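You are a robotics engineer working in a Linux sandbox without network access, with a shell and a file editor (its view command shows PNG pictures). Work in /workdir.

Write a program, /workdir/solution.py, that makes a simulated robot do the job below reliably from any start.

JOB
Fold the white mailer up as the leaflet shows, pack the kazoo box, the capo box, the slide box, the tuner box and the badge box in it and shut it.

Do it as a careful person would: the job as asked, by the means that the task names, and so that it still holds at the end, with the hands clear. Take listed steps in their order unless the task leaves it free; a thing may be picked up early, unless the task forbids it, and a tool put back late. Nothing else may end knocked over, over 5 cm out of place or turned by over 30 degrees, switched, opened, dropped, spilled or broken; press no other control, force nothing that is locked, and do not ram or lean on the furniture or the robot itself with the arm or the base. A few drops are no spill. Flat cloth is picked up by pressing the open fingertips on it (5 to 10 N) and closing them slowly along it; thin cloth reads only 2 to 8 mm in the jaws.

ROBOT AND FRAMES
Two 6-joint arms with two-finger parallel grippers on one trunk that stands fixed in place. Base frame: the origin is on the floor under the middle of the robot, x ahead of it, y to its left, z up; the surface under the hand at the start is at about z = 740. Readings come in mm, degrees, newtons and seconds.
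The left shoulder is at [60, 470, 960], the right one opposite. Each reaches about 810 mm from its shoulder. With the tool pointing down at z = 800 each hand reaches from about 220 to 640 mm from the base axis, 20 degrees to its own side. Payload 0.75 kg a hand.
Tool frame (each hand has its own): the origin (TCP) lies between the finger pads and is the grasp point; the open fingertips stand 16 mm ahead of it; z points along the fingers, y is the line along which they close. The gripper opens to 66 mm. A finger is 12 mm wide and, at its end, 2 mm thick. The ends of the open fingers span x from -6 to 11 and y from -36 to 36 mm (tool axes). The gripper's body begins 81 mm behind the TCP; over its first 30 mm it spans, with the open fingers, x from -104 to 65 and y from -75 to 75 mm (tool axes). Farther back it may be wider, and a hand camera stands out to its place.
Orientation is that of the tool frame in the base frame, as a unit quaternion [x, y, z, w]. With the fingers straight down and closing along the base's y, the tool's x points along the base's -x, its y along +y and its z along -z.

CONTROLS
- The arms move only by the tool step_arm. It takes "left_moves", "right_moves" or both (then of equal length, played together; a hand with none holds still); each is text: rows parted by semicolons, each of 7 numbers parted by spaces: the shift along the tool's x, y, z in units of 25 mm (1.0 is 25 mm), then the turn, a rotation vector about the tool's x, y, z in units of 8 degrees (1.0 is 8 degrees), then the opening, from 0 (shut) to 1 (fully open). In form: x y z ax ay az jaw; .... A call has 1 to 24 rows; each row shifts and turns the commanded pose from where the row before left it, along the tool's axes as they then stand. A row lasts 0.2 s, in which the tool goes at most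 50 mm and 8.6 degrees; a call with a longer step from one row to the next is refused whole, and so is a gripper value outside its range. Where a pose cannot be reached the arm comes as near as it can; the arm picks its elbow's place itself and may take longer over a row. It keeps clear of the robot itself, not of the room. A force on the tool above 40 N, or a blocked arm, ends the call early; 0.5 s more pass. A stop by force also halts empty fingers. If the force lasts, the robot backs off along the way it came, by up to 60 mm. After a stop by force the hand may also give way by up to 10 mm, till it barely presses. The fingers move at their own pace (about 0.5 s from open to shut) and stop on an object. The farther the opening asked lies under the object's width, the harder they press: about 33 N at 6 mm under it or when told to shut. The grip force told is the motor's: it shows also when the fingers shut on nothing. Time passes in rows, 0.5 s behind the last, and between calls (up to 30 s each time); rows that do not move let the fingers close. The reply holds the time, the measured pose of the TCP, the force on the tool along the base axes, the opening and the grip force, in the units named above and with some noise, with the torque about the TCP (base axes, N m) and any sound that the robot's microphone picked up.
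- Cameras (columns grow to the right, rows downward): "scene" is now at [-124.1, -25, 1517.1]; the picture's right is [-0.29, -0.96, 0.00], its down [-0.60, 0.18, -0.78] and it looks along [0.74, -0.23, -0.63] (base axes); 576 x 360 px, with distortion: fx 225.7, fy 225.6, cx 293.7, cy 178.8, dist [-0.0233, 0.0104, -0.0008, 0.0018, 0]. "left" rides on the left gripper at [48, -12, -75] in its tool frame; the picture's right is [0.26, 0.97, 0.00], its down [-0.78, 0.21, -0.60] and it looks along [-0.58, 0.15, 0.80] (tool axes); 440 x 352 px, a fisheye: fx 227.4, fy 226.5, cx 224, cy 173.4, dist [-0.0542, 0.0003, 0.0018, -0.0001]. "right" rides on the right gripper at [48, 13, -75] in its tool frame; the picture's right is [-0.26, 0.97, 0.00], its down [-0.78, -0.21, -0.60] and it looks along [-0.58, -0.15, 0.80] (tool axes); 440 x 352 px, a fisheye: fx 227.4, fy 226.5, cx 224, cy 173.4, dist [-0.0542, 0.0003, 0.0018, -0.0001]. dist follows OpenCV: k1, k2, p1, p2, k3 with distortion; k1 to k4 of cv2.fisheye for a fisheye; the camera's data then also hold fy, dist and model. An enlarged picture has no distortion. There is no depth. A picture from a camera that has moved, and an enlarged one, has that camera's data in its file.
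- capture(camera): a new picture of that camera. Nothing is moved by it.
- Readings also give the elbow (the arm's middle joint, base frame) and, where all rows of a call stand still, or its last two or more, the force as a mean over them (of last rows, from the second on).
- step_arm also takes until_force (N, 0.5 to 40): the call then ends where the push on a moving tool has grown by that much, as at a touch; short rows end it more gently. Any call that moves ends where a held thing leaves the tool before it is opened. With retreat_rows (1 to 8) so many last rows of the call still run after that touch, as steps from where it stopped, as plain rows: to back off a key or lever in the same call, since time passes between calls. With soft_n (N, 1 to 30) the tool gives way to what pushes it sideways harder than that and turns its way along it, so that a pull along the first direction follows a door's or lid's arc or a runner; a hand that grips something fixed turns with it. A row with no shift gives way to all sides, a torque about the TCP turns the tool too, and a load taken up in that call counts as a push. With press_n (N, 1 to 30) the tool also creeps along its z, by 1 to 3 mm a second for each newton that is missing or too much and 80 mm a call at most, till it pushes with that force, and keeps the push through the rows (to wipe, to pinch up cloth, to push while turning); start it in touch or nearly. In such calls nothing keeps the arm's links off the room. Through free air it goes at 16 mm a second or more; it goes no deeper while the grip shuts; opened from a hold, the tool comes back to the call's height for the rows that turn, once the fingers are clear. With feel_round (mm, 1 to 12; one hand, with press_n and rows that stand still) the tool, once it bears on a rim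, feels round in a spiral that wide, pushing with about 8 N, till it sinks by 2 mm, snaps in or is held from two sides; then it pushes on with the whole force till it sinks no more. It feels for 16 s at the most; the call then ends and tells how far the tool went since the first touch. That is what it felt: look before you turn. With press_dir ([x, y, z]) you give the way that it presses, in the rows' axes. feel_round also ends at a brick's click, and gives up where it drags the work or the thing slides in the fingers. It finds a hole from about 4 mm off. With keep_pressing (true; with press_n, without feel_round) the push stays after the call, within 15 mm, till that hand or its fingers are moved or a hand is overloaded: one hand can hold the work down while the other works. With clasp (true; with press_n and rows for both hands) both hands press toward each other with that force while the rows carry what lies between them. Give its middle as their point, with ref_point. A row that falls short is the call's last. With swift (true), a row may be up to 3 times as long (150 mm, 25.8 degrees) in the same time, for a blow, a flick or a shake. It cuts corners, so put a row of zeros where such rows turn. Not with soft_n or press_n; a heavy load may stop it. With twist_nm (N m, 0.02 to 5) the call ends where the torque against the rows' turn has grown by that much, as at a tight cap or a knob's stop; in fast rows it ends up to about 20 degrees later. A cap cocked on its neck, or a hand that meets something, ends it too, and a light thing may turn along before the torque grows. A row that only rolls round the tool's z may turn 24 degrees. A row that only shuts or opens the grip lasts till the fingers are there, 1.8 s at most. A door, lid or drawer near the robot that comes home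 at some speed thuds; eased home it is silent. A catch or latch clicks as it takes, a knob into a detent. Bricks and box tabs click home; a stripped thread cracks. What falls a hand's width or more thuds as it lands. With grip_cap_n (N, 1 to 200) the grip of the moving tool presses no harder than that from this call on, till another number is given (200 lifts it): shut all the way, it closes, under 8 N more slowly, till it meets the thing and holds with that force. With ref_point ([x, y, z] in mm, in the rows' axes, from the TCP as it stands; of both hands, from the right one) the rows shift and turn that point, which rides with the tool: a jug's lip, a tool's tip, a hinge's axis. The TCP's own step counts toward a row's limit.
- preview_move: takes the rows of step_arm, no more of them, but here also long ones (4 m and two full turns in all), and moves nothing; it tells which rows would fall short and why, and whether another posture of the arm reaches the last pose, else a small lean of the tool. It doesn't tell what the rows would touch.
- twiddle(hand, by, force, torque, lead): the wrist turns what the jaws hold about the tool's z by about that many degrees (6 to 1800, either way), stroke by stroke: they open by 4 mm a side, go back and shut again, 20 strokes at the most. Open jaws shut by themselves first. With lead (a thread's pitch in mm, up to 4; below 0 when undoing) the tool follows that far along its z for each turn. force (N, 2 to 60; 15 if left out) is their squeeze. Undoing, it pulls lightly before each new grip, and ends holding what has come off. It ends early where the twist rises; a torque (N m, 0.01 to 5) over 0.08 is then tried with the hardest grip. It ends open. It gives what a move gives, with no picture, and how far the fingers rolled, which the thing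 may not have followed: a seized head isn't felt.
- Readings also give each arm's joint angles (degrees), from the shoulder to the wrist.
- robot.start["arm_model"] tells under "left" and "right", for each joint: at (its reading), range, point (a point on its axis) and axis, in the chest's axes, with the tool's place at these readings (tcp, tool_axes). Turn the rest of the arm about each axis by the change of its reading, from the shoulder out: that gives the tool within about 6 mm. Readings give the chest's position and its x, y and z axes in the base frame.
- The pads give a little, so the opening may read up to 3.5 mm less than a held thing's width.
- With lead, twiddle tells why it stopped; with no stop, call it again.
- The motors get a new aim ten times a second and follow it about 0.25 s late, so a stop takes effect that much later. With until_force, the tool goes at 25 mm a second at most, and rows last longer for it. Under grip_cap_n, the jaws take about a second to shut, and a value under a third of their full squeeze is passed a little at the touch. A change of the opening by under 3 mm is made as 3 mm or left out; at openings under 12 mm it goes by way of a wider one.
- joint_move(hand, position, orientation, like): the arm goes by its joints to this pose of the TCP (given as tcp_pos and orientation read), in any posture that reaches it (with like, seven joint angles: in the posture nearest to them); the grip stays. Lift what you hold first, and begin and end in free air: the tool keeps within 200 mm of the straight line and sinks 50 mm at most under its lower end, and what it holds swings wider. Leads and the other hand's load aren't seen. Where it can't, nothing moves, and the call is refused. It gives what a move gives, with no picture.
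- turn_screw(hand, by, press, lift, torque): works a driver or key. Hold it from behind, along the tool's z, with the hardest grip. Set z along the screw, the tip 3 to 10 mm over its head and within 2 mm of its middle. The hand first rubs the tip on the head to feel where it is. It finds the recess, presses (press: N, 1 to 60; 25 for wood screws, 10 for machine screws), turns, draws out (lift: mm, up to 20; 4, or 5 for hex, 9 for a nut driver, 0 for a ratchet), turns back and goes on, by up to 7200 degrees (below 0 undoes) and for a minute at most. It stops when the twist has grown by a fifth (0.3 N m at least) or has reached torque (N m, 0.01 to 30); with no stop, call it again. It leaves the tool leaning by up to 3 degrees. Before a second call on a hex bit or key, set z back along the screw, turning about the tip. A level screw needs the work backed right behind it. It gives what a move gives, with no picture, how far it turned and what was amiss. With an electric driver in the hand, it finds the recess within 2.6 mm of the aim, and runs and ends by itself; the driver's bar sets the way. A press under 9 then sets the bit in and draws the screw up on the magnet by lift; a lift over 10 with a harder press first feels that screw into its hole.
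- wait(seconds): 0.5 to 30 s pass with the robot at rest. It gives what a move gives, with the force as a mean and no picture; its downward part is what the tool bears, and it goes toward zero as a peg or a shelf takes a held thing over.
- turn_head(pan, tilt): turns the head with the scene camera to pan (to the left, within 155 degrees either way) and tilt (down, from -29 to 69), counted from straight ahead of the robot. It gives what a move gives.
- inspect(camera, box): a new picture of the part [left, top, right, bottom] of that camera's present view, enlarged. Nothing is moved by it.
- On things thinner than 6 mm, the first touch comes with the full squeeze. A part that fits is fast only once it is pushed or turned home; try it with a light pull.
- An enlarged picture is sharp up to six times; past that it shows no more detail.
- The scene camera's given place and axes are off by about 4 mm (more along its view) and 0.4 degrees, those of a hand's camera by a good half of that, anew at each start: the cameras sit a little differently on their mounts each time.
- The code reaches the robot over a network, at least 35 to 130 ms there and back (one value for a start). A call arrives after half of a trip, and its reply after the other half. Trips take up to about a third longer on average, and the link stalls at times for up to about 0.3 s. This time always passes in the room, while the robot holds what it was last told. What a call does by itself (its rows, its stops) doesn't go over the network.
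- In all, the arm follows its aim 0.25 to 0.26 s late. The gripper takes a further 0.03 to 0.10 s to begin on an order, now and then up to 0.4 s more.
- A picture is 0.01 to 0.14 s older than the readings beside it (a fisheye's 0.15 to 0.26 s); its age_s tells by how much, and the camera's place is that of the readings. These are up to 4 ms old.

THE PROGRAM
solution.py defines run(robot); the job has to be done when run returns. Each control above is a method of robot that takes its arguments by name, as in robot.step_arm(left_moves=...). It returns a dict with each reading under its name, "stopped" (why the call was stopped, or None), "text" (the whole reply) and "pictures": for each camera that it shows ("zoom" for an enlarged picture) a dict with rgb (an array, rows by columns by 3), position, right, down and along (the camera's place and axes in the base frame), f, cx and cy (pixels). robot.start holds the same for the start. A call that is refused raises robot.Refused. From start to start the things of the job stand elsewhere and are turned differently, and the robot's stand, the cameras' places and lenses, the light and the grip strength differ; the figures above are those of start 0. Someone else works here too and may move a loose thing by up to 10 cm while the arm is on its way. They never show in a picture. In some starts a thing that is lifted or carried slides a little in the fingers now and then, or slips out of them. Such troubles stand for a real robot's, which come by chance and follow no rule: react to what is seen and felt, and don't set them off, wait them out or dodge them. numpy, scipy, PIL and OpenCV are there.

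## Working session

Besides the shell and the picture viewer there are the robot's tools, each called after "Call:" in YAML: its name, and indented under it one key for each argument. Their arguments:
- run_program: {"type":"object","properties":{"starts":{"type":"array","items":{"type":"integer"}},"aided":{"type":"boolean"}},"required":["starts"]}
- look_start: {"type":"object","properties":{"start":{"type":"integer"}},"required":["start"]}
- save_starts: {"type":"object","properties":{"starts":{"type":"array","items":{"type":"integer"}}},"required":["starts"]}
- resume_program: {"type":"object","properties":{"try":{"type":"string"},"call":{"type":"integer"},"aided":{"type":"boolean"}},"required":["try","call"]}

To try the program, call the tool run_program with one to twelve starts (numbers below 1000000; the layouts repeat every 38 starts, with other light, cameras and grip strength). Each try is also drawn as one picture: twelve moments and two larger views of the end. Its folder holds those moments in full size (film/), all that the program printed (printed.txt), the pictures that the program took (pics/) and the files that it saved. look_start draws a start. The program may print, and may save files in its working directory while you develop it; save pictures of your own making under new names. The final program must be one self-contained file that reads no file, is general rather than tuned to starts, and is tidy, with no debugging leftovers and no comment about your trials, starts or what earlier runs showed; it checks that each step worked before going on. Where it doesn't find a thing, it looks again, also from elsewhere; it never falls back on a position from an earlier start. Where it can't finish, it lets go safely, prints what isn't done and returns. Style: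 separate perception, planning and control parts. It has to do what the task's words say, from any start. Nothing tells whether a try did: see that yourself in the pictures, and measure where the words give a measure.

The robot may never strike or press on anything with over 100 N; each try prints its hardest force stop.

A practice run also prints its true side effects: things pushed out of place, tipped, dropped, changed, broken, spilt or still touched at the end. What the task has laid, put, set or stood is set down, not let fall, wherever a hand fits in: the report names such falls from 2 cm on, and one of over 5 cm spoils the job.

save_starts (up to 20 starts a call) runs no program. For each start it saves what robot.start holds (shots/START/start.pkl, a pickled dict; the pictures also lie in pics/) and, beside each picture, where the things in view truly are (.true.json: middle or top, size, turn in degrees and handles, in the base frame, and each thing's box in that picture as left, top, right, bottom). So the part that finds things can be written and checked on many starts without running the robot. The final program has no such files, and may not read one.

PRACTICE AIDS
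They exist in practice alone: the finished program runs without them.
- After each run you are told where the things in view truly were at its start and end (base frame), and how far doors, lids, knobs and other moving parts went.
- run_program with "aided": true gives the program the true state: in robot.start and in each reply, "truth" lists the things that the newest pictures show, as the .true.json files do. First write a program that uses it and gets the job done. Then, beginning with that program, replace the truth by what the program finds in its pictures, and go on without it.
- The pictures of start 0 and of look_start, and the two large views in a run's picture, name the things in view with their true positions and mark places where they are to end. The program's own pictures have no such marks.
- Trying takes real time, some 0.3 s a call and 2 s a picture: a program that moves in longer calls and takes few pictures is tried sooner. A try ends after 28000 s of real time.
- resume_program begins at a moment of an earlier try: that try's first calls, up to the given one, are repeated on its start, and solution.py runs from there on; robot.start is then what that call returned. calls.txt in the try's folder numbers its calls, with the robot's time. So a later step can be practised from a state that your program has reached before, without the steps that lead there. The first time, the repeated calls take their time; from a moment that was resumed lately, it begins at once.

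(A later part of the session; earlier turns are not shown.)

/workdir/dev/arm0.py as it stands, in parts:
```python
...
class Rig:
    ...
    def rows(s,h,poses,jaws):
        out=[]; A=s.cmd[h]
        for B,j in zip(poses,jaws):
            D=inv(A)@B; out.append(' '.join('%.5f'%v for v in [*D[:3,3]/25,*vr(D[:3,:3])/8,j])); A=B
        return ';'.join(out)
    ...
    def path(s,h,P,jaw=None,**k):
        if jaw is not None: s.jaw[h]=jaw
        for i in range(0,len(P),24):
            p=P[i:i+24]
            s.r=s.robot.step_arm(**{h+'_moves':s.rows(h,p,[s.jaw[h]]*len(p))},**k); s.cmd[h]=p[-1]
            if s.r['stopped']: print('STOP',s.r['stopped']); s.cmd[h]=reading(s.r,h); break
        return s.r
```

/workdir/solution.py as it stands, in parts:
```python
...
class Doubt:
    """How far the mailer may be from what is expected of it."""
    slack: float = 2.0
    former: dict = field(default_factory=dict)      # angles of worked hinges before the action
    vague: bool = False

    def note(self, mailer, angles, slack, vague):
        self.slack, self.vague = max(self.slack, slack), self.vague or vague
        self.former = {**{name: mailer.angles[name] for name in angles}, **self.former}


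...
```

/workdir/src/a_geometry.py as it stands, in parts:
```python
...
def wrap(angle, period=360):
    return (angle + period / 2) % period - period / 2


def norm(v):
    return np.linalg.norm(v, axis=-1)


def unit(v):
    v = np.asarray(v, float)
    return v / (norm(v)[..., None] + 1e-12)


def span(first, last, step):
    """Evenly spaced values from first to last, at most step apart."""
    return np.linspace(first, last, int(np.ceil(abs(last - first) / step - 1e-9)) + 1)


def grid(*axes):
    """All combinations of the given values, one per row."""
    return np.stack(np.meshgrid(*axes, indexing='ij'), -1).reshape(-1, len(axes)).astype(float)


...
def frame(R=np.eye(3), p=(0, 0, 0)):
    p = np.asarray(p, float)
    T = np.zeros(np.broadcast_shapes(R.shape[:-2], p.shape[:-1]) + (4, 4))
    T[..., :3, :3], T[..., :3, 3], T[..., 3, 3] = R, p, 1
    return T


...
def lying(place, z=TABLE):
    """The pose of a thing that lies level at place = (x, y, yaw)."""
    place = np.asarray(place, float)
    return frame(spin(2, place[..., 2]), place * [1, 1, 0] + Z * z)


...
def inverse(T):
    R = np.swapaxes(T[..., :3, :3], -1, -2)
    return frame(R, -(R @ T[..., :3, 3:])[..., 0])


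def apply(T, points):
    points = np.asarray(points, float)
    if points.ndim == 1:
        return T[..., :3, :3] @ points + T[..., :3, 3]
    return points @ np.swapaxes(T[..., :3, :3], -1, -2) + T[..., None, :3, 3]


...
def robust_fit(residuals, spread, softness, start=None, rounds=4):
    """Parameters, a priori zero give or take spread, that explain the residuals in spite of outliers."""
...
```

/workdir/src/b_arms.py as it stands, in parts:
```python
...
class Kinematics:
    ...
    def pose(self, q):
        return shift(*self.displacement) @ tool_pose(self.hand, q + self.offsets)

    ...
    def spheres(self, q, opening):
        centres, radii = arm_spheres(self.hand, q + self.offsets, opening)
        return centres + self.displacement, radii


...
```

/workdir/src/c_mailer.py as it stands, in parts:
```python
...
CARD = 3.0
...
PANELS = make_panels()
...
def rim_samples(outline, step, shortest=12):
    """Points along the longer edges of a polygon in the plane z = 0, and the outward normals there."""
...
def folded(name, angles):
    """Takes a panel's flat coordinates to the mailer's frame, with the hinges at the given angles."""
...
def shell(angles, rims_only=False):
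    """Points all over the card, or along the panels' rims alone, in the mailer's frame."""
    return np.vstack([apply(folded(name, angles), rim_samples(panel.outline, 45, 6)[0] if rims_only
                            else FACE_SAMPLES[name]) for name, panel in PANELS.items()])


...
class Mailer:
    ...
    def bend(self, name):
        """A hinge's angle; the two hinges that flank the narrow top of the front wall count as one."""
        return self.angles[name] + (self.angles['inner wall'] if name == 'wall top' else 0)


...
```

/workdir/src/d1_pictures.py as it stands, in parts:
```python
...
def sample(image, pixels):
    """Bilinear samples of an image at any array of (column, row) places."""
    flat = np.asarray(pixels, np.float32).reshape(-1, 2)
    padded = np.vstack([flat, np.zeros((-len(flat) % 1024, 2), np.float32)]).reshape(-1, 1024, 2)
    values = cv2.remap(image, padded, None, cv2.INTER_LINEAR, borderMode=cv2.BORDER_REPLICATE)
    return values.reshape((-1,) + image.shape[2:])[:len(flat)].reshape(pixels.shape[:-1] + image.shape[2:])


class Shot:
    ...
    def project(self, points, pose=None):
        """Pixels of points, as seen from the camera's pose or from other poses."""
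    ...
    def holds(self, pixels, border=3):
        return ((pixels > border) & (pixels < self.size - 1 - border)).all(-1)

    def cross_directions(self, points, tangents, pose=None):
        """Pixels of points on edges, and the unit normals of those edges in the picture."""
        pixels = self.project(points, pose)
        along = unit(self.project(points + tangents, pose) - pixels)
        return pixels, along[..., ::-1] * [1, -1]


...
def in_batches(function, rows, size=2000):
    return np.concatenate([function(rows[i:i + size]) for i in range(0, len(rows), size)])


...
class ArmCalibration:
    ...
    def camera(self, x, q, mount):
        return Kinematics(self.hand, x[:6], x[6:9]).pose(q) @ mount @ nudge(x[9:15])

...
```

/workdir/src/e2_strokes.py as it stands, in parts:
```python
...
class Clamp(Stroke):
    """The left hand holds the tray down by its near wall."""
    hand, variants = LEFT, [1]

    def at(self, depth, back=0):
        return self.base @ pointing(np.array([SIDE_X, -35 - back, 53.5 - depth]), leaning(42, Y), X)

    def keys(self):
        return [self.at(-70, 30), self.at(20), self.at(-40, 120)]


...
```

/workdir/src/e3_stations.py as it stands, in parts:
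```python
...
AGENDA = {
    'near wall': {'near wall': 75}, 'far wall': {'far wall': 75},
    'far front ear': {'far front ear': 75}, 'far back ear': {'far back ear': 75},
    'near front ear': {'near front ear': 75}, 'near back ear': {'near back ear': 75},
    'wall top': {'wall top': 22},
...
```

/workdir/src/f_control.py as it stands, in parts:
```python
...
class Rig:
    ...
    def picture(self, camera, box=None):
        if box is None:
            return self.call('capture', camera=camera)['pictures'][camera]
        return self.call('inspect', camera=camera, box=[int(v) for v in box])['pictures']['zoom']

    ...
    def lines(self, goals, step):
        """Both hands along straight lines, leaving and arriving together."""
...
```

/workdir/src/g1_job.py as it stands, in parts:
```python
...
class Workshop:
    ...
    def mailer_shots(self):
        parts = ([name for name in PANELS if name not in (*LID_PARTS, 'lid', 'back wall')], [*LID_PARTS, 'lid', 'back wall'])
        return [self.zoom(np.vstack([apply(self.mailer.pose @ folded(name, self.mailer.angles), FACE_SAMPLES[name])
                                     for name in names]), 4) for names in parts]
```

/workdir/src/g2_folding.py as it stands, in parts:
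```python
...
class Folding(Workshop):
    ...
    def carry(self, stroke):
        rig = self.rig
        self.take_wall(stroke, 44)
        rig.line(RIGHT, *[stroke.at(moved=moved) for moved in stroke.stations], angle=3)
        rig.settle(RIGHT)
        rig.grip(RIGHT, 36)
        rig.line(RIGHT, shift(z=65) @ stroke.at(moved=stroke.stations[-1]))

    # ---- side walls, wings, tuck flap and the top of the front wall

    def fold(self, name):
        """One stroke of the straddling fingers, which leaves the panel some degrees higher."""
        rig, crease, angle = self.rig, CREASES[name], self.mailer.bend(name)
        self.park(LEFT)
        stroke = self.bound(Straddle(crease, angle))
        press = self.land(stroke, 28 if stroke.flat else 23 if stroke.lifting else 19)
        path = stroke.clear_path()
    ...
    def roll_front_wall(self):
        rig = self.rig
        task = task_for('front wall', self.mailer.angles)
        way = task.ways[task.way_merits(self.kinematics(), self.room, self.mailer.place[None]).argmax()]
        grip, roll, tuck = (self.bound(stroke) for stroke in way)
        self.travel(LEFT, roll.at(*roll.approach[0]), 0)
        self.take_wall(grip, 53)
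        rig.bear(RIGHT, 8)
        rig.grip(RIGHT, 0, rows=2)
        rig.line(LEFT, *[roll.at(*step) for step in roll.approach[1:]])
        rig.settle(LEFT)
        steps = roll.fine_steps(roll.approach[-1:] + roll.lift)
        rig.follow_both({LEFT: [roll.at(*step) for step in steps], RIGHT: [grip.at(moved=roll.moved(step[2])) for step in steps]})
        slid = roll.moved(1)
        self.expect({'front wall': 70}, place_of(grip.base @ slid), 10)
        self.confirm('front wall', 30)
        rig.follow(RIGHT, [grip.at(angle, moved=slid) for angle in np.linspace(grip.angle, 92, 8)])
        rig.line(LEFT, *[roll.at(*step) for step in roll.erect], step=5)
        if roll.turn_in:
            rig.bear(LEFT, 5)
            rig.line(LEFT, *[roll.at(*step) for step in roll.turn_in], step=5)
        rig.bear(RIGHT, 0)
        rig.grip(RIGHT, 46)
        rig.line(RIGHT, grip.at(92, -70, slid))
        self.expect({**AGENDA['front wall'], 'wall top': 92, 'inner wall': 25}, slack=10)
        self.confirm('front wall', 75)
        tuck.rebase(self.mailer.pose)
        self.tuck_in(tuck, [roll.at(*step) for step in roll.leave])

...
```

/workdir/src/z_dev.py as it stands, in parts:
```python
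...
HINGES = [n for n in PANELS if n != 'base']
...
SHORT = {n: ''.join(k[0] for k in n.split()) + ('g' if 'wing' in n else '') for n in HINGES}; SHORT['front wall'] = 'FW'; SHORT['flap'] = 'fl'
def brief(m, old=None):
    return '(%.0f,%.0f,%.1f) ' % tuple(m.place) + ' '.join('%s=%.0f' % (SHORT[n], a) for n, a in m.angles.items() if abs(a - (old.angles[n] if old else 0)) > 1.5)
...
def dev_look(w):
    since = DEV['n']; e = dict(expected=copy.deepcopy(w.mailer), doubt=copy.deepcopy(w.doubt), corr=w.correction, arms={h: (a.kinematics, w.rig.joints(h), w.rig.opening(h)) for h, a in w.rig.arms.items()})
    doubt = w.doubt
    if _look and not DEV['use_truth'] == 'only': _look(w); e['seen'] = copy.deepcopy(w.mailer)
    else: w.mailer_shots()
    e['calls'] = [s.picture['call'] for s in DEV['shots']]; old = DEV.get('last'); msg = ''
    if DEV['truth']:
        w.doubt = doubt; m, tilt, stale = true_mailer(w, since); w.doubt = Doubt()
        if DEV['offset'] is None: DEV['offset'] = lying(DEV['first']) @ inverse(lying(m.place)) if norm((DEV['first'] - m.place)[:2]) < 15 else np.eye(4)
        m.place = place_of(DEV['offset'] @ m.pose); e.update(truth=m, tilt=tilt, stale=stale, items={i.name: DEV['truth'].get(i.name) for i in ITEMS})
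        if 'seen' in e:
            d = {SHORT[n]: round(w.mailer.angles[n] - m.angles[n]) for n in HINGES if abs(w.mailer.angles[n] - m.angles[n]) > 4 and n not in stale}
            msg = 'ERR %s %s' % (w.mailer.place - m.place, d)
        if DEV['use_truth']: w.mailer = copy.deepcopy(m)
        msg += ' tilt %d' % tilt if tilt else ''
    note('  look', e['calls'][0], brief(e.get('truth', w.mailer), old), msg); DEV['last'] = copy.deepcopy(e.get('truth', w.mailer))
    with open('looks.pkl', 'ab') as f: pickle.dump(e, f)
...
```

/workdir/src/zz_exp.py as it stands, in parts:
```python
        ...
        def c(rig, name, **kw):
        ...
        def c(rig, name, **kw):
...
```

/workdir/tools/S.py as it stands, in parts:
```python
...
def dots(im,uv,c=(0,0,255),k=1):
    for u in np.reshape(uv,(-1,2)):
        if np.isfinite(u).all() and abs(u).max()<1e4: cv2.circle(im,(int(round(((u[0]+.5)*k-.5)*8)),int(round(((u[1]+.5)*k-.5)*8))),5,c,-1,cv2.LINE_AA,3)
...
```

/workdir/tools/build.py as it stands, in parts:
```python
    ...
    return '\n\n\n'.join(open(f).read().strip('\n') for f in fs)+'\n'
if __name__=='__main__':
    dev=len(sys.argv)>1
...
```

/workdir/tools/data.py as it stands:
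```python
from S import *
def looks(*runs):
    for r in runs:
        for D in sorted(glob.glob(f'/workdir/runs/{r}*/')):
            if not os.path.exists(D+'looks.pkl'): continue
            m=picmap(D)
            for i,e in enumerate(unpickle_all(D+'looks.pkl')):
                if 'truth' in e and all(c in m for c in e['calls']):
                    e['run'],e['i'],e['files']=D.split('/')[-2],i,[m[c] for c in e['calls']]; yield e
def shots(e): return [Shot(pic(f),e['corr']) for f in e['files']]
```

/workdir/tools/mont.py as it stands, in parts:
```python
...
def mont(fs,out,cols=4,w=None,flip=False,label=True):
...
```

```bash
cd /workdir; sed -n 72,90p src/b_arms.py; cat > src/d2_tracking.py <<'E'
# ======================================================================================================
# Perception: the mailer in any state of folding
# ======================================================================================================

NAMES = list(PANELS)
LABEL_ORIGIN = np.array([170, 215])


def panel_labels():
    """A millimetre map of the flat blank that holds the number of the panel at each place, or -1."""
    labels = np.full((340, 590), -1, np.int16)
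    for number, panel in enumerate(PANELS.values()):
        cv2.fillPoly(labels, [np.rint(np.array(panel.outline) + LABEL_ORIGIN)[:, ::-1].astype(np.int32)], number)
    return labels


def label_at(labels, points):
    cells = np.clip(np.rint(points[..., :2] + LABEL_ORIGIN), 0, np.array(labels.shape) - 1).astype(int)
    return labels[cells[..., 0], cells[..., 1]]


def card_rims(step):
    """Samples of all panels' rims: their panel, flat place, outward normal, and hinge (0 for a cut edge)."""
    samples = [rim_samples(panel.outline, step, 9) for panel in PANELS.values()]
    owners = np.concatenate([np.full(len(points), number) for number, (points, _) in enumerate(samples)])
    points, outward = (np.vstack(parts) for parts in zip(*samples))
    hinges = np.zeros(len(owners), int)
    for number, panel in enumerate(PANELS.values()):
        if panel.parent:
            beside = label_at(LABELS, points + 2.5 * outward)
            parent = NAMES.index(panel.parent)
            hinges[(owners == number) & (beside == parent) | (owners == parent) & (beside == number)] = number
    return owners, points, outward, hinges


LABELS = panel_labels()
CORES = np.where(ndimage.minimum_filter(LABELS, 3) == ndimage.maximum_filter(LABELS, 3), LABELS, -1)
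FINE_RIMS, COARSE_RIMS = card_rims(5), card_rims(12)


@dataclass
class Outline:
    """Samples of the edges that a camera sees of the card, in the base frame."""
    points: np.ndarray      # on the rim of the face that shows
    tangents: np.ndarray
    cuts: np.ndarray        # the middle of the cut edge beside each point
    brown: np.ndarray       # how much of that cut edge shows, from 0 to 1
    weights: np.ndarray     # 0 where there is no edge to be seen

    def part(self, keep):
        return Outline(*(values[keep] for values in vars(self).values()))

    def moved(self, poses):
        return Outline(apply(poses, self.points), apply(frame(poses[..., :3, :3]), self.tangents), apply(poses, self.cuts),
                       self.brown, self.weights)


def panel_frames(mailer):
    return np.stack(np.broadcast_arrays(*[mailer.pose @ folded(name, mailer.angles) for name in NAMES]), -3)


def outline_of(mailer, eye, rims):
    """The outline of a mailer, whose angles may be arrays, as seen from eye."""
    owners, flat, outward, hinges = rims
    frames = panel_frames(mailer)
    own = frames[..., owners, :3, :]
    cuts = (own[..., :3] @ (flat + Z * CARD / 2)[..., None])[..., 0] + own[..., 3]
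    outward, view = (own[..., :3] @ outward[..., None])[..., 0], unit(eye - cuts)
    inner = (own[..., 2] * view).sum(-1) > 0
    facing = own[..., 2] * np.where(inner, 1, -1)[..., None]
    tangents = np.cross(outward, facing)
    bends = np.stack(np.broadcast_arrays(0, *[mailer.angles[name] for name in NAMES[1:]]), -1)[..., hinges]
    weights = norm(np.cross(tangents, view)) * np.where(hinges == 0, 1, 0.5 * ~inner * (bends > 25))
    for number, local in enumerate(np.moveaxis(inverse(frames), -3, 0)):
        start, end = apply(local, cuts), apply(local, eye)[..., None, :]
        part = (CARD / 2 - start[..., 2:]) / (end - start)[..., 2:]
        weights *= (part[..., 0] < 0.004) | (label_at(CORES, start + part * (end - start)) != number)
    brown = np.clip(3 * (outward * view).sum(-1) - 0.3, 0, 1) * np.clip(2.5 * outward[..., 2] + 0.5, 0, 1) * (hinges == 0)
    return Outline(cuts + facing * CARD / 2, tangents, cuts, brown, weights)


def card_white(shot, blank):
    """The colour of the card, from a picture of the flat blank."""
    return np.median(sample(shot.rgb, shot.project(apply(blank, shell({})))), 0)


def shadow_of(shot, centres, radii):
    """The pixels that spheres cover."""
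    mask = np.zeros(shot.rgb.shape[:2], np.uint8)
    for pixel, size in zip(shot.project(centres), radii * shot.picture['f'] / norm(centres - shot.pose[:3, 3])):
        cv2.circle(mask, tuple(np.clip(pixel, -1e4, 1e4).astype(int).tolist()), int(size), 1, -1)
    return mask


class CardView:
    """A picture prepared for finding the card's edges: steps from pale to darker, and brown lines."""

    def __init__(self, shot, white, arms):
        self.shot, self.layers = shot, {}
        colours = cv2.GaussianBlur(shot.rgb, (0, 0), 0.6) / white.astype(np.float32)
        red, green, blue = np.moveaxis(np.log(colours + 0.08), 2, 0)
        self.pale, self.warm = np.minimum(red, blue), red - blue
        self.card = (np.clip(colours.min(2) / 0.12 - 1.7, 0, 1) * np.clip(1.8 - (green - red) / 0.07, 0, 1)
                     * np.clip(3.5 - self.warm / 0.1, 0, 1))
        dark = (colours.max(2) < 0.45) * shadow_of(shot, arms[0], arms[1] + 14)
        self.free = 1 - cv2.dilate(cv2.morphologyEx(dark, cv2.MORPH_OPEN, np.ones((5, 5))), np.ones((7, 7))).astype(np.float32)

    def layer(self, slack):
        if slack not in self.layers:
            ridge = self.warm - cv2.morphologyEx(self.warm, cv2.MORPH_OPEN, np.ones((7, 7)))
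            ridge = cv2.dilate(ridge, np.ones((slack + 1,) * 2)) if slack else ridge
            self.layers[slack] = cv2.GaussianBlur(np.dstack([self.pale, self.card, ridge, self.free]), (0, 0), 0.4 + slack / 2)
        return self.layers[slack]

    def evidence(self, outline, slack=0, offsets=None):
        """How well each sample meets its edge to within slack pixels, from -1 to 1, and whether it is in view."""
        pixels, normals = self.shot.cross_directions(outline.points, outline.tangents)
        cuts = self.shot.project(outline.cuts)
        if offsets is not None:
            pixels, cuts = (values + offsets[:, None, None] * normals for values in (pixels, cuts))
        layer, reach = self.layer(slack), (1.3 + slack) * normals
        inside, outside, cut = sample(layer, pixels - reach), sample(layer, pixels + reach), sample(layer, cuts)
        card = sample(layer, pixels - reach - 1.5 * normals)[..., 1]
        step = inside[..., 0] - outside[..., 0]
        step = np.maximum(step, -0.4 * step) * card
        line = np.maximum(cut[..., 2] - 0.04, 0)
        step, line = step ** 2 / (step ** 2 + 0.17 ** 2), line ** 2 / (line ** 2 + 0.1 ** 2)
        strength = step + outline.brown * 0.7 * (line - step)
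        return 1.4 * strength - 0.4 - 0.3 * (1 - card) * (1 - line), cut[..., 3] * self.shot.holds(pixels)


@dataclass
class Doubt:
    """How far the mailer may be from what is expected of it."""
    slack: float = 2.0
    former: dict = field(default_factory=dict)      # angles of worked hinges before the action
    vague: bool = False

    def note(self, mailer, angles, slack, vague):
        self.slack, self.vague = max(self.slack, slack), self.vague or vague
        self.former = {**{name: mailer.angles[name] for name in angles}, **self.former}


class MailerFit:
    """Fits the mailer's place and angles to pictures from one camera."""
    COUPLED = (('back wall', 'lid'), ('front wall', 'wall top'), ('wall top', 'inner wall'))

    def __init__(self, views, expected, doubt, rigid=()):
        self.views, self.eye = views, views[0].shot.pose[:3, 3]
        self.expected, self.doubt, self.mailer = expected, doubt, expected
        self.hinges = [name for name in expected.angles if name not in rigid]

    def evidence(self, outline, slack=0):
        """Per sample, the weighted evidence of all pictures and the weight of what is in view."""
        values, known = np.moveaxis([view.evidence(outline, slack) for view in self.views], 1, 0)
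        weights = outline.weights * np.minimum(known.sum(0), 1)
        return weights * (values * known).sum(0) / (known.sum(0) + 1e-6), weights

    def find_place(self, reach, yaws, step):
        """Searches ever finer grids of places."""
        whole = outline_of(self.mailer, self.eye, COARSE_RIMS)
        outline = whole.part(whole.weights > 0.2).moved(inverse(self.mailer.pose))
        steps = np.array([step, step, step / 3])
        places = self.mailer.place + grid(*[np.arange(-n, n + 1) for n in np.ceil([reach, reach, yaws] / steps)]) * steps
        while True:
            slack = 2 * int(steps[0] / 2.5)
            merits = in_batches(lambda some: self.evidence(outline.moved(lying(some)), slack)[0].sum(1), places, 500)
            seeds = places[np.argsort(-merits)[:10]]
            if steps[0] < 1.6:
                break
            steps = steps / 2
            places = np.unique((seeds[:, None] + grid(*[(-1, 0, 1)] * 3) * steps).reshape(-1, 3), axis=0)
        self.mailer = Mailer(seeds[0], self.mailer.angles)

    def surprise(self, name, angles):
        """What speaks against angles before the pictures are seen."""
        expected = self.expected.angles[name]
        if name in self.doubt.former:
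            low, high = sorted((expected, self.doubt.former[name]))
            return np.log1p(((angles - np.clip(angles, low, high)) / 12) ** 2) + 0.3 * np.log1p(((angles - expected) / 10) ** 2)
        return np.log1p(((angles - expected) / (12 if self.doubt.vague else 4)) ** 2)

    def try_angles(self, names, rows, rims, slack):
        def merit(some):
            mailer = Mailer(self.mailer.place, {**self.mailer.angles, **dict(zip(names, some.T))})
            return (self.evidence(outline_of(mailer, self.eye, rims), slack)[0].sum(1)
                    - (0.5 if rims is COARSE_RIMS else 1.2) * sum(map(self.surprise, names, some.T)))

        best = rows[in_batches(merit, rows, 100).argmax()]
        self.mailer = Mailer(self.mailer.place, {**self.mailer.angles, **dict(zip(names, best))})

    def find_angles(self):
        for pair in self.COUPLED:
            if all(name in self.hinges for name in pair) and (self.doubt.vague or set(pair) & set(self.doubt.former)):
                self.try_angles(pair, grid(span(0, 100, 5), span(0, 112, 4)), COARSE_RIMS, 4)
                near = grid(span(-6, 6, 2), span(-7, 7, 1)) + [self.mailer.angles[name] for name in pair]
                self.try_angles(pair, near, COARSE_RIMS, 0)
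        for name in self.hinges:
            self.try_angles([name], np.r_[self.mailer.angles[name], span(0, 112, 2)][:, None], COARSE_RIMS, 0)

    def varied(self, x):
        angles = {name: self.mailer.angles[name] + change for name, change in zip(self.hinges, x[3:])}
        return Mailer(self.mailer.place + x[:3], {**self.mailer.angles, **angles})

    def refine(self):
        """Draws place and angles to the edges that lie within a few pixels."""
        outline, offsets = outline_of(self.mailer, self.eye, FINE_RIMS), span(-3.5, 3.5, 0.5)
        keep = outline.weights > 0.3
        outline, owners, traces = outline.part(keep), FINE_RIMS[0][keep], []
        flat = (inverse(panel_frames(self.mailer))[owners] @ np.c_[outline.points, np.ones(len(owners))][..., None])
        for view in self.views:
            values, known = view.evidence(outline, 0, offsets)
            peak = np.maximum(values - 0.85 * values.max(0), 0) + 1e-9
            found = (values.max(0) > 0.35) & (known.min(0) > 0.5) & (values[[0, -1]].max(0) < 0.8 * values.max(0))
            pixels, normals = view.shot.cross_directions(outline.points, outline.tangents)
            traces.append((view.shot, found, pixels + normals * (offsets @ peak / peak.sum(0))[:, None], normals))

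        def residuals(x):
            points = (panel_frames(self.varied(x))[owners] @ flat)[:, :3, 0]
            return np.concatenate([((shot.project(points) - pixels) * normals).sum(1)[found] + x[-1]
                                   for shot, found, pixels, normals in traces])

        self.mailer = self.varied(robust_fit(residuals, [4, 4, 2] + [3] * len(self.hinges) + [0.3], 0.6, rounds=3))

    def solve(self):
        self.find_place(self.doubt.slack + 4, self.doubt.slack / 3 + 1, 3 if self.doubt.slack < 8 else 6)
        self.find_angles()
        self.refine()
        self.refine()
        return self.mailer

    def quality(self):
        """Per panel, the mean evidence along the part of its rim that is in view, and that part's length."""
        values, weights = self.evidence(outline_of(self.mailer, self.eye, FINE_RIMS))
        values, weights = (np.bincount(FINE_RIMS[0], each) for each in (values, weights))
        return values / (weights + 1), 5 * weights
E
cd tools; cat > tr.py <<'E'
"""tr.py runs [every] [offset]: tracker on recorded looks"""
from data import *
import multiprocessing as mp
RIGID=('near wall','far wall','front wall','wall top','inner wall','near front ear','far front ear')
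WH={}
def white(e):
    r=e['run']
    if r not in WH:
        s=r.split('start')[1]; e0=next(looks([x for x in ('072','063','060') if os.path.exists(f'/workdir/runs/{x}_start{s}/looks.pkl')][0]+'_start'+s))
        WH[r]=card_white(shots(e0)[0],e0['truth'].pose)
    return WH[r]
def views(e):
    sp=[k.spheres(q,o) for k,q,o in e['arms'].values()]; arms=[np.concatenate(x) for x in zip(*sp)]
    return [CardView(s,white(e),arms) for s in shots(e)]
def fit(e):
    ex=e['expected']; lat=abs(ex.angles['inner wall']-100)<3 and ex.angles['front wall']>85 and abs(e['truth'].angles['inner wall']-100)<3
    if not hasattr(e['doubt'],'vague'): e['doubt'].vague=False
    F=MailerFit(views(e),ex,e['doubt'],RIGID if lat else ()); F.solve(); return F
def draw(F,m=None,k=2):
    o=outline_of(m or F.mailer,F.eye,FINE_RIMS); o=o.part(o.weights>.1); ims=[]
    for v in F.views:
        im=cv2.resize(v.shot.rgb[...,::-1].astype('u1'),None,fx=k,fy=k,interpolation=cv2.INTER_CUBIC); val,kn=v.evidence(o); p=v.shot.project(o.points)
        dots(im,p[kn<.5],(255,128,0),k); dots(im,p[(kn>=.5)&(val>.2)],(0,200,0),k); dots(im,p[(kn>=.5)&(val<=.2)],(0,0,255),k); ims.append(im)
    return ims
def one(e):
    t=time.process_time(); F=fit(e); m,T=F.mailer,e['truth']; q,l=F.quality()
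    d=m.place-T.place; d[2]=wrap(d[2])
    A={n:m.bend(n)-T.bend(n) for n in HINGES if n not in e['stale'] and n!='inner wall' and not(n=='wall top' and 'inner wall' in e['stale'])}
    return dict(run=e['run'],i=e['i'],d=d,A=A,q=q,l=l,t=time.process_time()-t,T=T,m=m,former=list(e['doubt'].former),tilt=e['tilt'])
if __name__=='__main__':
    cv2.setNumThreads(1); E=list(looks(*sys.argv[1].split(',')))[int((sys.argv+[0,0])[3])::int((sys.argv+[1])[2])]
    with mp.Pool(2) as P: R=P.map(one,E,4)
    pickle.dump(R,open('tr.pkl','wb')); D=np.array([r['d'] for r in R]); np.set_printoptions(precision=2)
    print(len(R),'t %.1f'%np.mean([r['t'] for r in R]),'place med',np.median(D,0),'p90',np.percentile(abs(D),90,0),'max',abs(D).max(0))
    print(' '.join('%s %.1f/%.1f/%.0f'%(SHORT[n],np.median(v),np.percentile(np.abs(v),90),np.abs(v).max()) for n in HINGES for v in [[r['A'][n] for r in R if n in r['A'] and r['T'].bend(n)>3]] if v))
    k=0
    for r in R:
        bad={SHORT[n]:'%.0f>%.0f(%.1f,%d)'%(r['T'].bend(n),r['m'].bend(n),r['q'][NAMES.index(n)],r['l'][NAMES.index(n)])+'*'*(n in r['former']) for n,a in r['A'].items() if abs(a)>(9 if 'ear' in n else 5)}
        if bad or norm(r['d'][:2])>3 or abs(r['d'][2])>1.2:
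            k+=1
            if k<26: print(r['run'][:3],r['run'][9:],r['i'],r['d'].round(1),'Q %.2f L %d'%((r['q']*r['l']).sum()/r['l'].sum(),r['l'].sum()),' '.join(a+b for a,b in bad.items()),'tilt'*bool(r['tilt']))
    print('bad',k)
E
cat > tv.py <<'E'
"""tv.py run i [t]: draws the fit (or truth)"""
from tr import *
ims=[]
for a in sys.argv[1:]:
    r,i,*t=a.split(':'); e=list(looks(r))[int(i)]; F=fit(e); print(brief(e['expected']),e['doubt'].former,'\n T',brief(e['truth']),'\n F',brief(F.mailer)); x=draw(F,e['truth'] if 't' in t else None,1.5); ims+=x[:1] if '0' in t else x[1:] if '1' in t else x
mont(ims,'/workdir/view/a.png',2)
E
export OMP_NUM_THREADS=1 OPENBLAS_NUM_THREADS=1; time python3 tr.py 072 6
```

```text
    torques = joint_torques(hand, q, apply(tool_pose(hand, q), part), Z)
    return 1000 * np.radians(torques @ (torques / STIFFNESS))


def gravity_torques(hand, q):
    elbow, wrist, R = links(hand, q)
    masses = ((2, 0.79, SHOULDER[hand] + R[1] @ [20, 0, 205]), (3, 0.74, elbow + 0.6 * (wrist - elbow)),
              (6, 0.95, wrist + R[5][:, 2] * 90))
    return sum(joint_torques(hand, q, centre, -9.81 * mass * Z) * (np.arange(6) < borne_by)
               for borne_by, mass, centre in masses)


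def finger_spheres(opening):
    return np.array([[2.5, side * (opening / 2 + out), z, radius] for side in (-1, 1)
                     for out, z, radius in ((1, 10, 6), (3, -10, 10), (7, -35, 15), (10, -60, 19))])


def arm_spheres(hand, q, opening):
    """Centres and radii of spheres that cover fingers, gripper and forearm."""
63 t 1.0 place med [ 0.51 -0.18 -0.05] p90 [1.61 1.26 0.28] max [28.09 20.99 11.72]
FW 0.0/1.2/2 wt 0.0/8.5/10 bw -1.7/3.7/50 l 2.0/13.6/29 fl -0.4/2.5/51 nw 0.0/1.2/63 nwg -0.8/2.2/24 nfe 0.0/2.3/7 nbe -0.0/1.4/81 fw 0.0/2.3/69 fwg -1.3/3.5/4 ffe 0.0/1.6/9 fbe -0.0/0.6/4
072 0 24 [ 28.1 -21.  -11.7] Q -0.32 L 922 bw-0>86(-0.5,15) nw72>9(-0.3,4) nbe62>85(-0.4,128)* fw80>95(-0.4,175) 
072 0 36 [-0.   0.2 -0. ] Q 0.52 L 1285 ffe99>90(0.1,1)* 
072 0 84 [1.4 0.6 0.3] Q 0.28 L 1346 wt179>187(-0.0,16) nwg90>113(0.2,187) 
072 0 96 [ 1.5  0.1 -0.1] Q 0.24 L 1616 wt179>188(0.3,159) bw13>-2(-0.1,55) l45>63(0.1,13) nbe89>7(0.2,129) 
072 0 102 [ 0.  -0.2  0.1] Q 0.36 L 1566 wt179>174(0.3,53) 
072 11 8 [-1.7  0.3  0.2] Q 0.41 L 2148 fw76>7(0.3,160)* 
072 11 86 [-1.1 -1.1 -0.2] Q 0.33 L 1600 wt179>173(0.3,58) 
072 11 98 [ 1.  -0.8 -0.1] Q 0.29 L 1703 wt179>188(0.4,165) nbe88>7(0.1,98) 
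072 11 104 [-0.  -1.4 -0.1] Q 0.38 L 1646 wt179>171(0.3,59) 
072 21 74 [ 1.6 -0.9 -0.1] Q 0.17 L 1954 bw52>102(-0.3,31)* l51>80(-0.2,345)* fl38>88(0.4,247)* 
072 21 80 [ 2.1 -0.4 -0.1] Q 0.15 L 1306 wt179>188(0.4,166) 
072 21 98 [ 1.  -0.6 -0.1] Q 0.29 L 1589 wt179>189(0.1,23) 
072 6 3 [-0.5  1.3  0.1] Q 0.39 L 2045 nwg0>54(-0.6,159) nbe0>97(-0.1,106) 
072 6 9 [-1.1  1.4  0.3] Q 0.05 L 2036 nw0>50(-0.5,176) 
bad 14
real	0m31.653s
user	1m0.202s
sys	0m0.934s
```

```bash
cd /workdir/tools; export OMP_NUM_THREADS=1; python3 tv.py 072_start0:24:0 072_start11:8:0 072_start21:74 072_start6:9:0 072_start0:96:0
```

```text
(437,-270,177.0) nw=72 nfe=73 nbe=75 fw=80 fbe=75 {'near back ear': -1.0} 
 T (392,-235,195.9) nw=72 nfe=73 nbe=62 fw=80 fbe=75 
 F (420,-256,184.2) bw=86 nw=9 nfe=72 nbe=85 fw=95 ffe=26 fbe=70
(379,-205,172.4) fw=71 {'far wall': 59.5} 
 T (375,-205,172.6) fw=76 
 F (374,-204,172.7) FW=2 nwg=-2 fw=7 fbe=2
(419,-206,183.9) FW=90 wt=80 iw=99 bw=89 l=92 fl=88 nw=89 nwg=95 nfe=90 nbe=90 fw=89 fwg=89 ffe=90 fbe=89 {'back wall': 90.5, 'lid': 66.3, 'flap': 65.2} 
 T (421,-214,184.7) FW=90 wt=82 iw=97 bw=52 l=51 fl=38 nw=89 nwg=95 nfe=90 nbe=88 fw=89 fwg=89 ffe=90 fbe=88 
 F (422,-215,184.6) FW=88 wt=78 iw=110 bw=102 l=80 fl=88 nw=88 nwg=95 nfe=90 nbe=90 fw=91 fwg=89 ffe=90 fbe=89
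(262,-400,154.0) fw=69 {'far wall': 55.5} 
 T (256,-399,154.5) fw=78 
 F (255,-397,154.8) FW=2 nw=50 nbe=6 fw=78
(455,-180,184.0) FW=90 wt=86 iw=94 bw=40 l=63 fl=64 nw=91 nwg=90 nfe=90 nbe=89 fw=89 fwg=81 ffe=90 fbe=88 {} 
 T (452,-180,183.6) FW=90 wt=86 iw=94 bw=13 l=45 fl=64 nw=89 nwg=90 nfe=90 nbe=89 fw=89 fwg=81 ffe=90 fbe=88 
 F (454,-180,183.6) FW=88 wt=92 iw=96 bw=-2 l=63 fl=34 nw=88 nwg=90 nfe=85 nbe=7 fw=92 fwg=81 ffe=90 fbe=88
```

View /workdir/view/a.png

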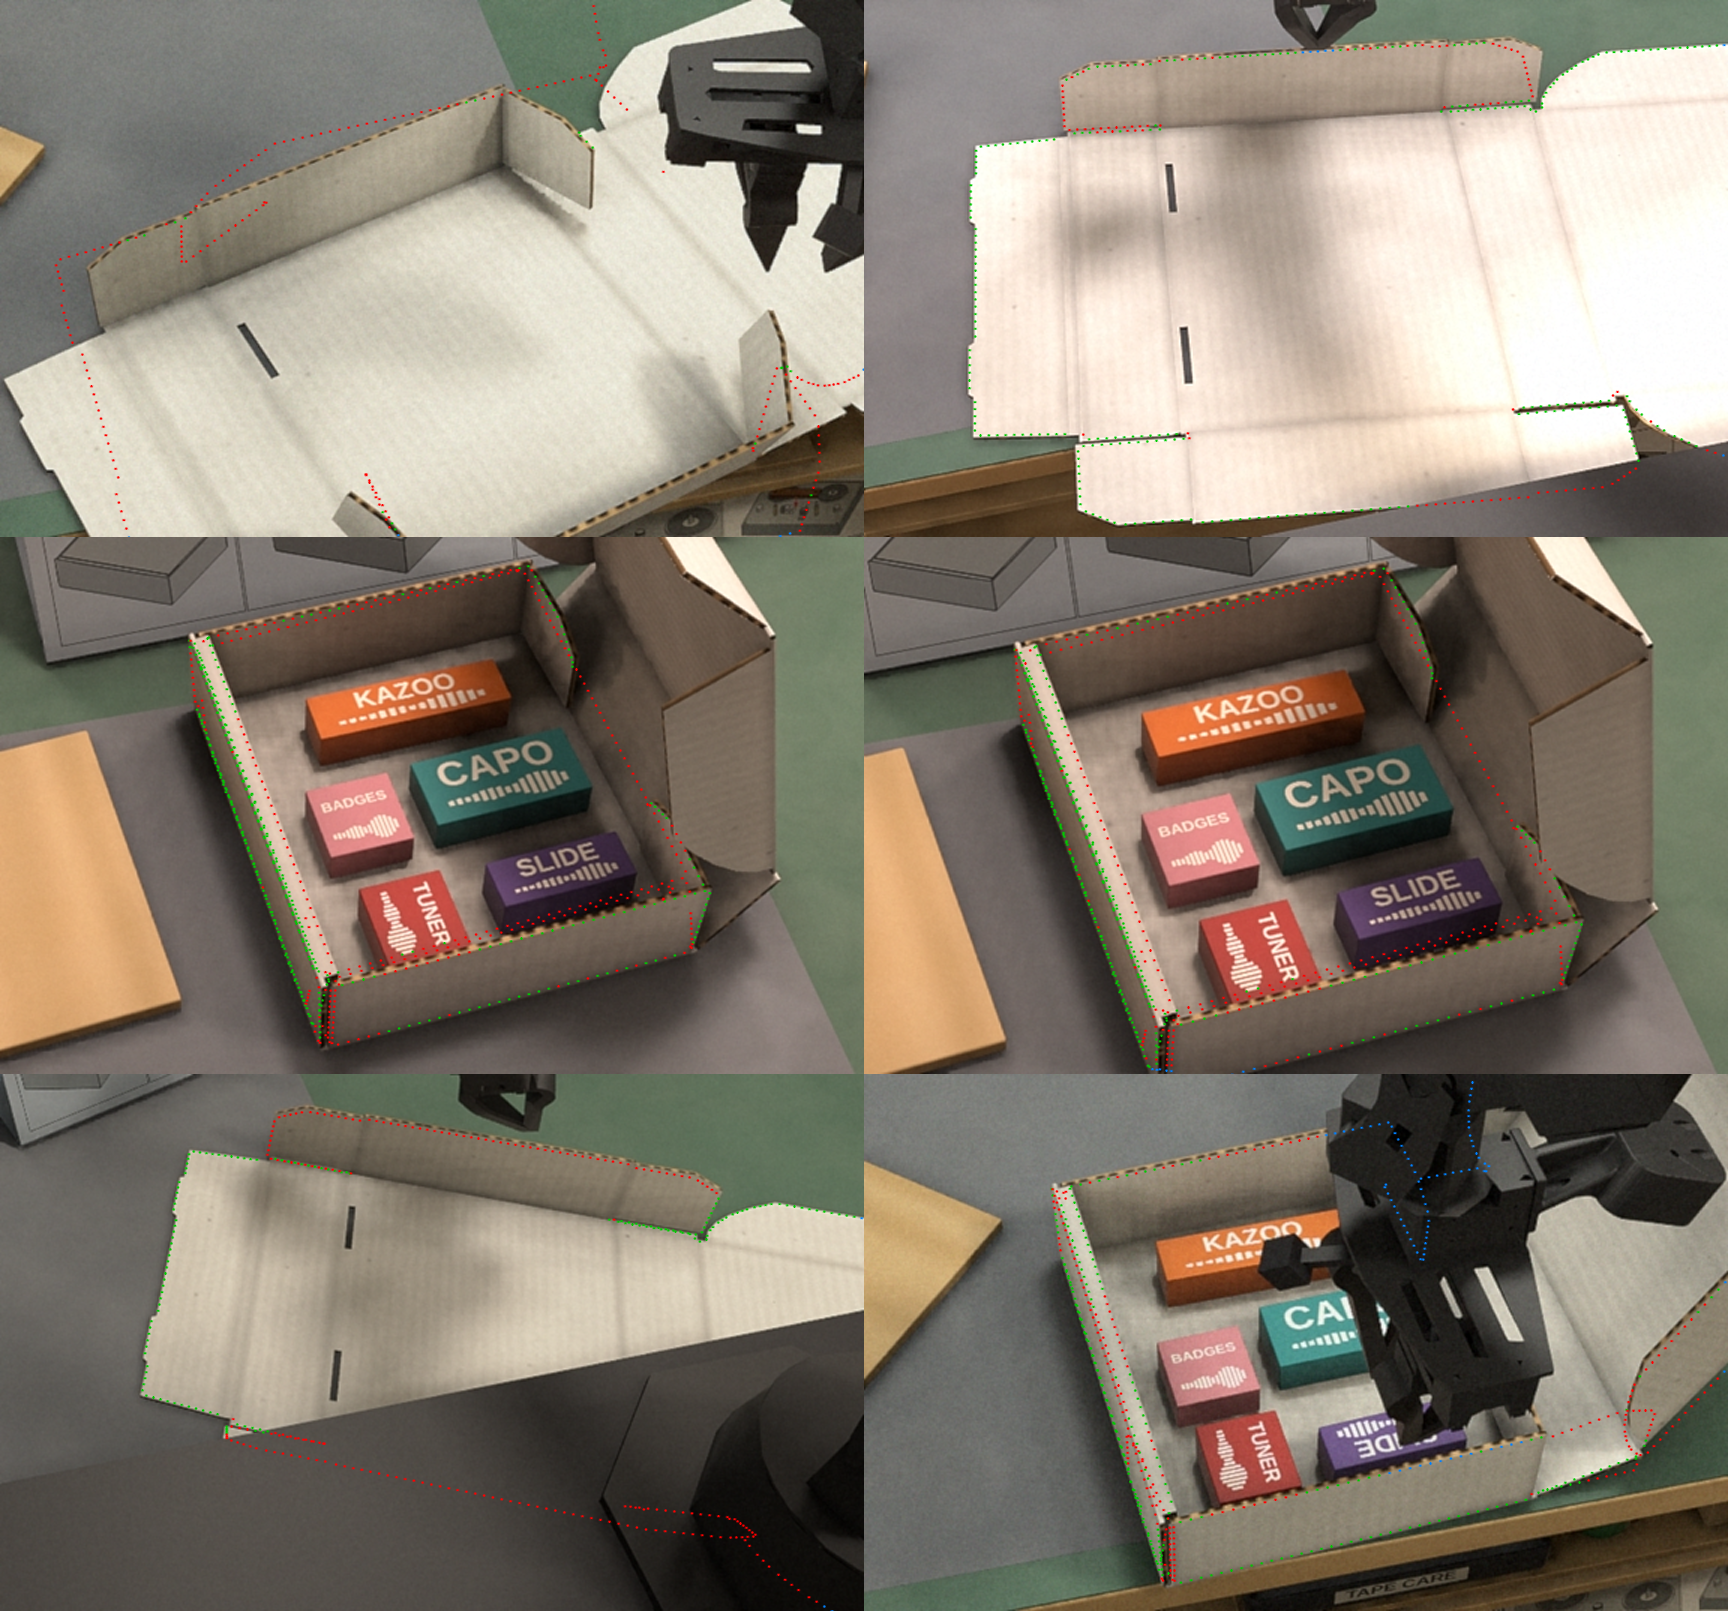

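```bash
cd /workdir/tools; export OMP_NUM_THREADS=1; cat > t17.py <<'E'
from tr import *
rows=[]
for r,i,j,box in (('072_start11',8,0,(120,15,330,75)),('072_start6',9,0,(170,10,380,70)),('072_start21',74,0,(330,10,540,130)),('072_start0',60,1,(180,10,390,70))):
    e=list(looks(r))[i]; v=views(e)[j]; L=v.layer(0); x0,y0,x1,y1=box; c=lambda a:a[y0:y1,x0:x1]
    g=lambda a:np.dstack([np.clip(c(a),0,1)*255]*3).astype('u1')
    im=np.hstack([c(v.shot.rgb)[...,::-1].astype('u1'),g(L[...,2]*3),g(L[...,1])]); im=cv2.resize(im,None,fx=3,fy=3,interpolation=cv2.INTER_NEAREST)
    o=outline_of(e['truth'],v.shot.pose[:3,3],FINE_RIMS); p=v.shot.project(o.cuts[(o.weights>.2)&(o.brown>.3)])-[x0,y0]; p=p[(p[:,0]>0)&(p[:,0]<x1-x0)]; dots(im,p+[x1-x0,0],k=3)
    rows.append(im); print(white(e))
cv2.imwrite('/workdir/view/a.png',np.vstack(rows))
E
python3 t17.py
```

```text
[254.1 246.8 234.9]
[199.7 187.2 167.8]
[251.7 226.5 204.5]
[227.9 223.9 208. ]
```

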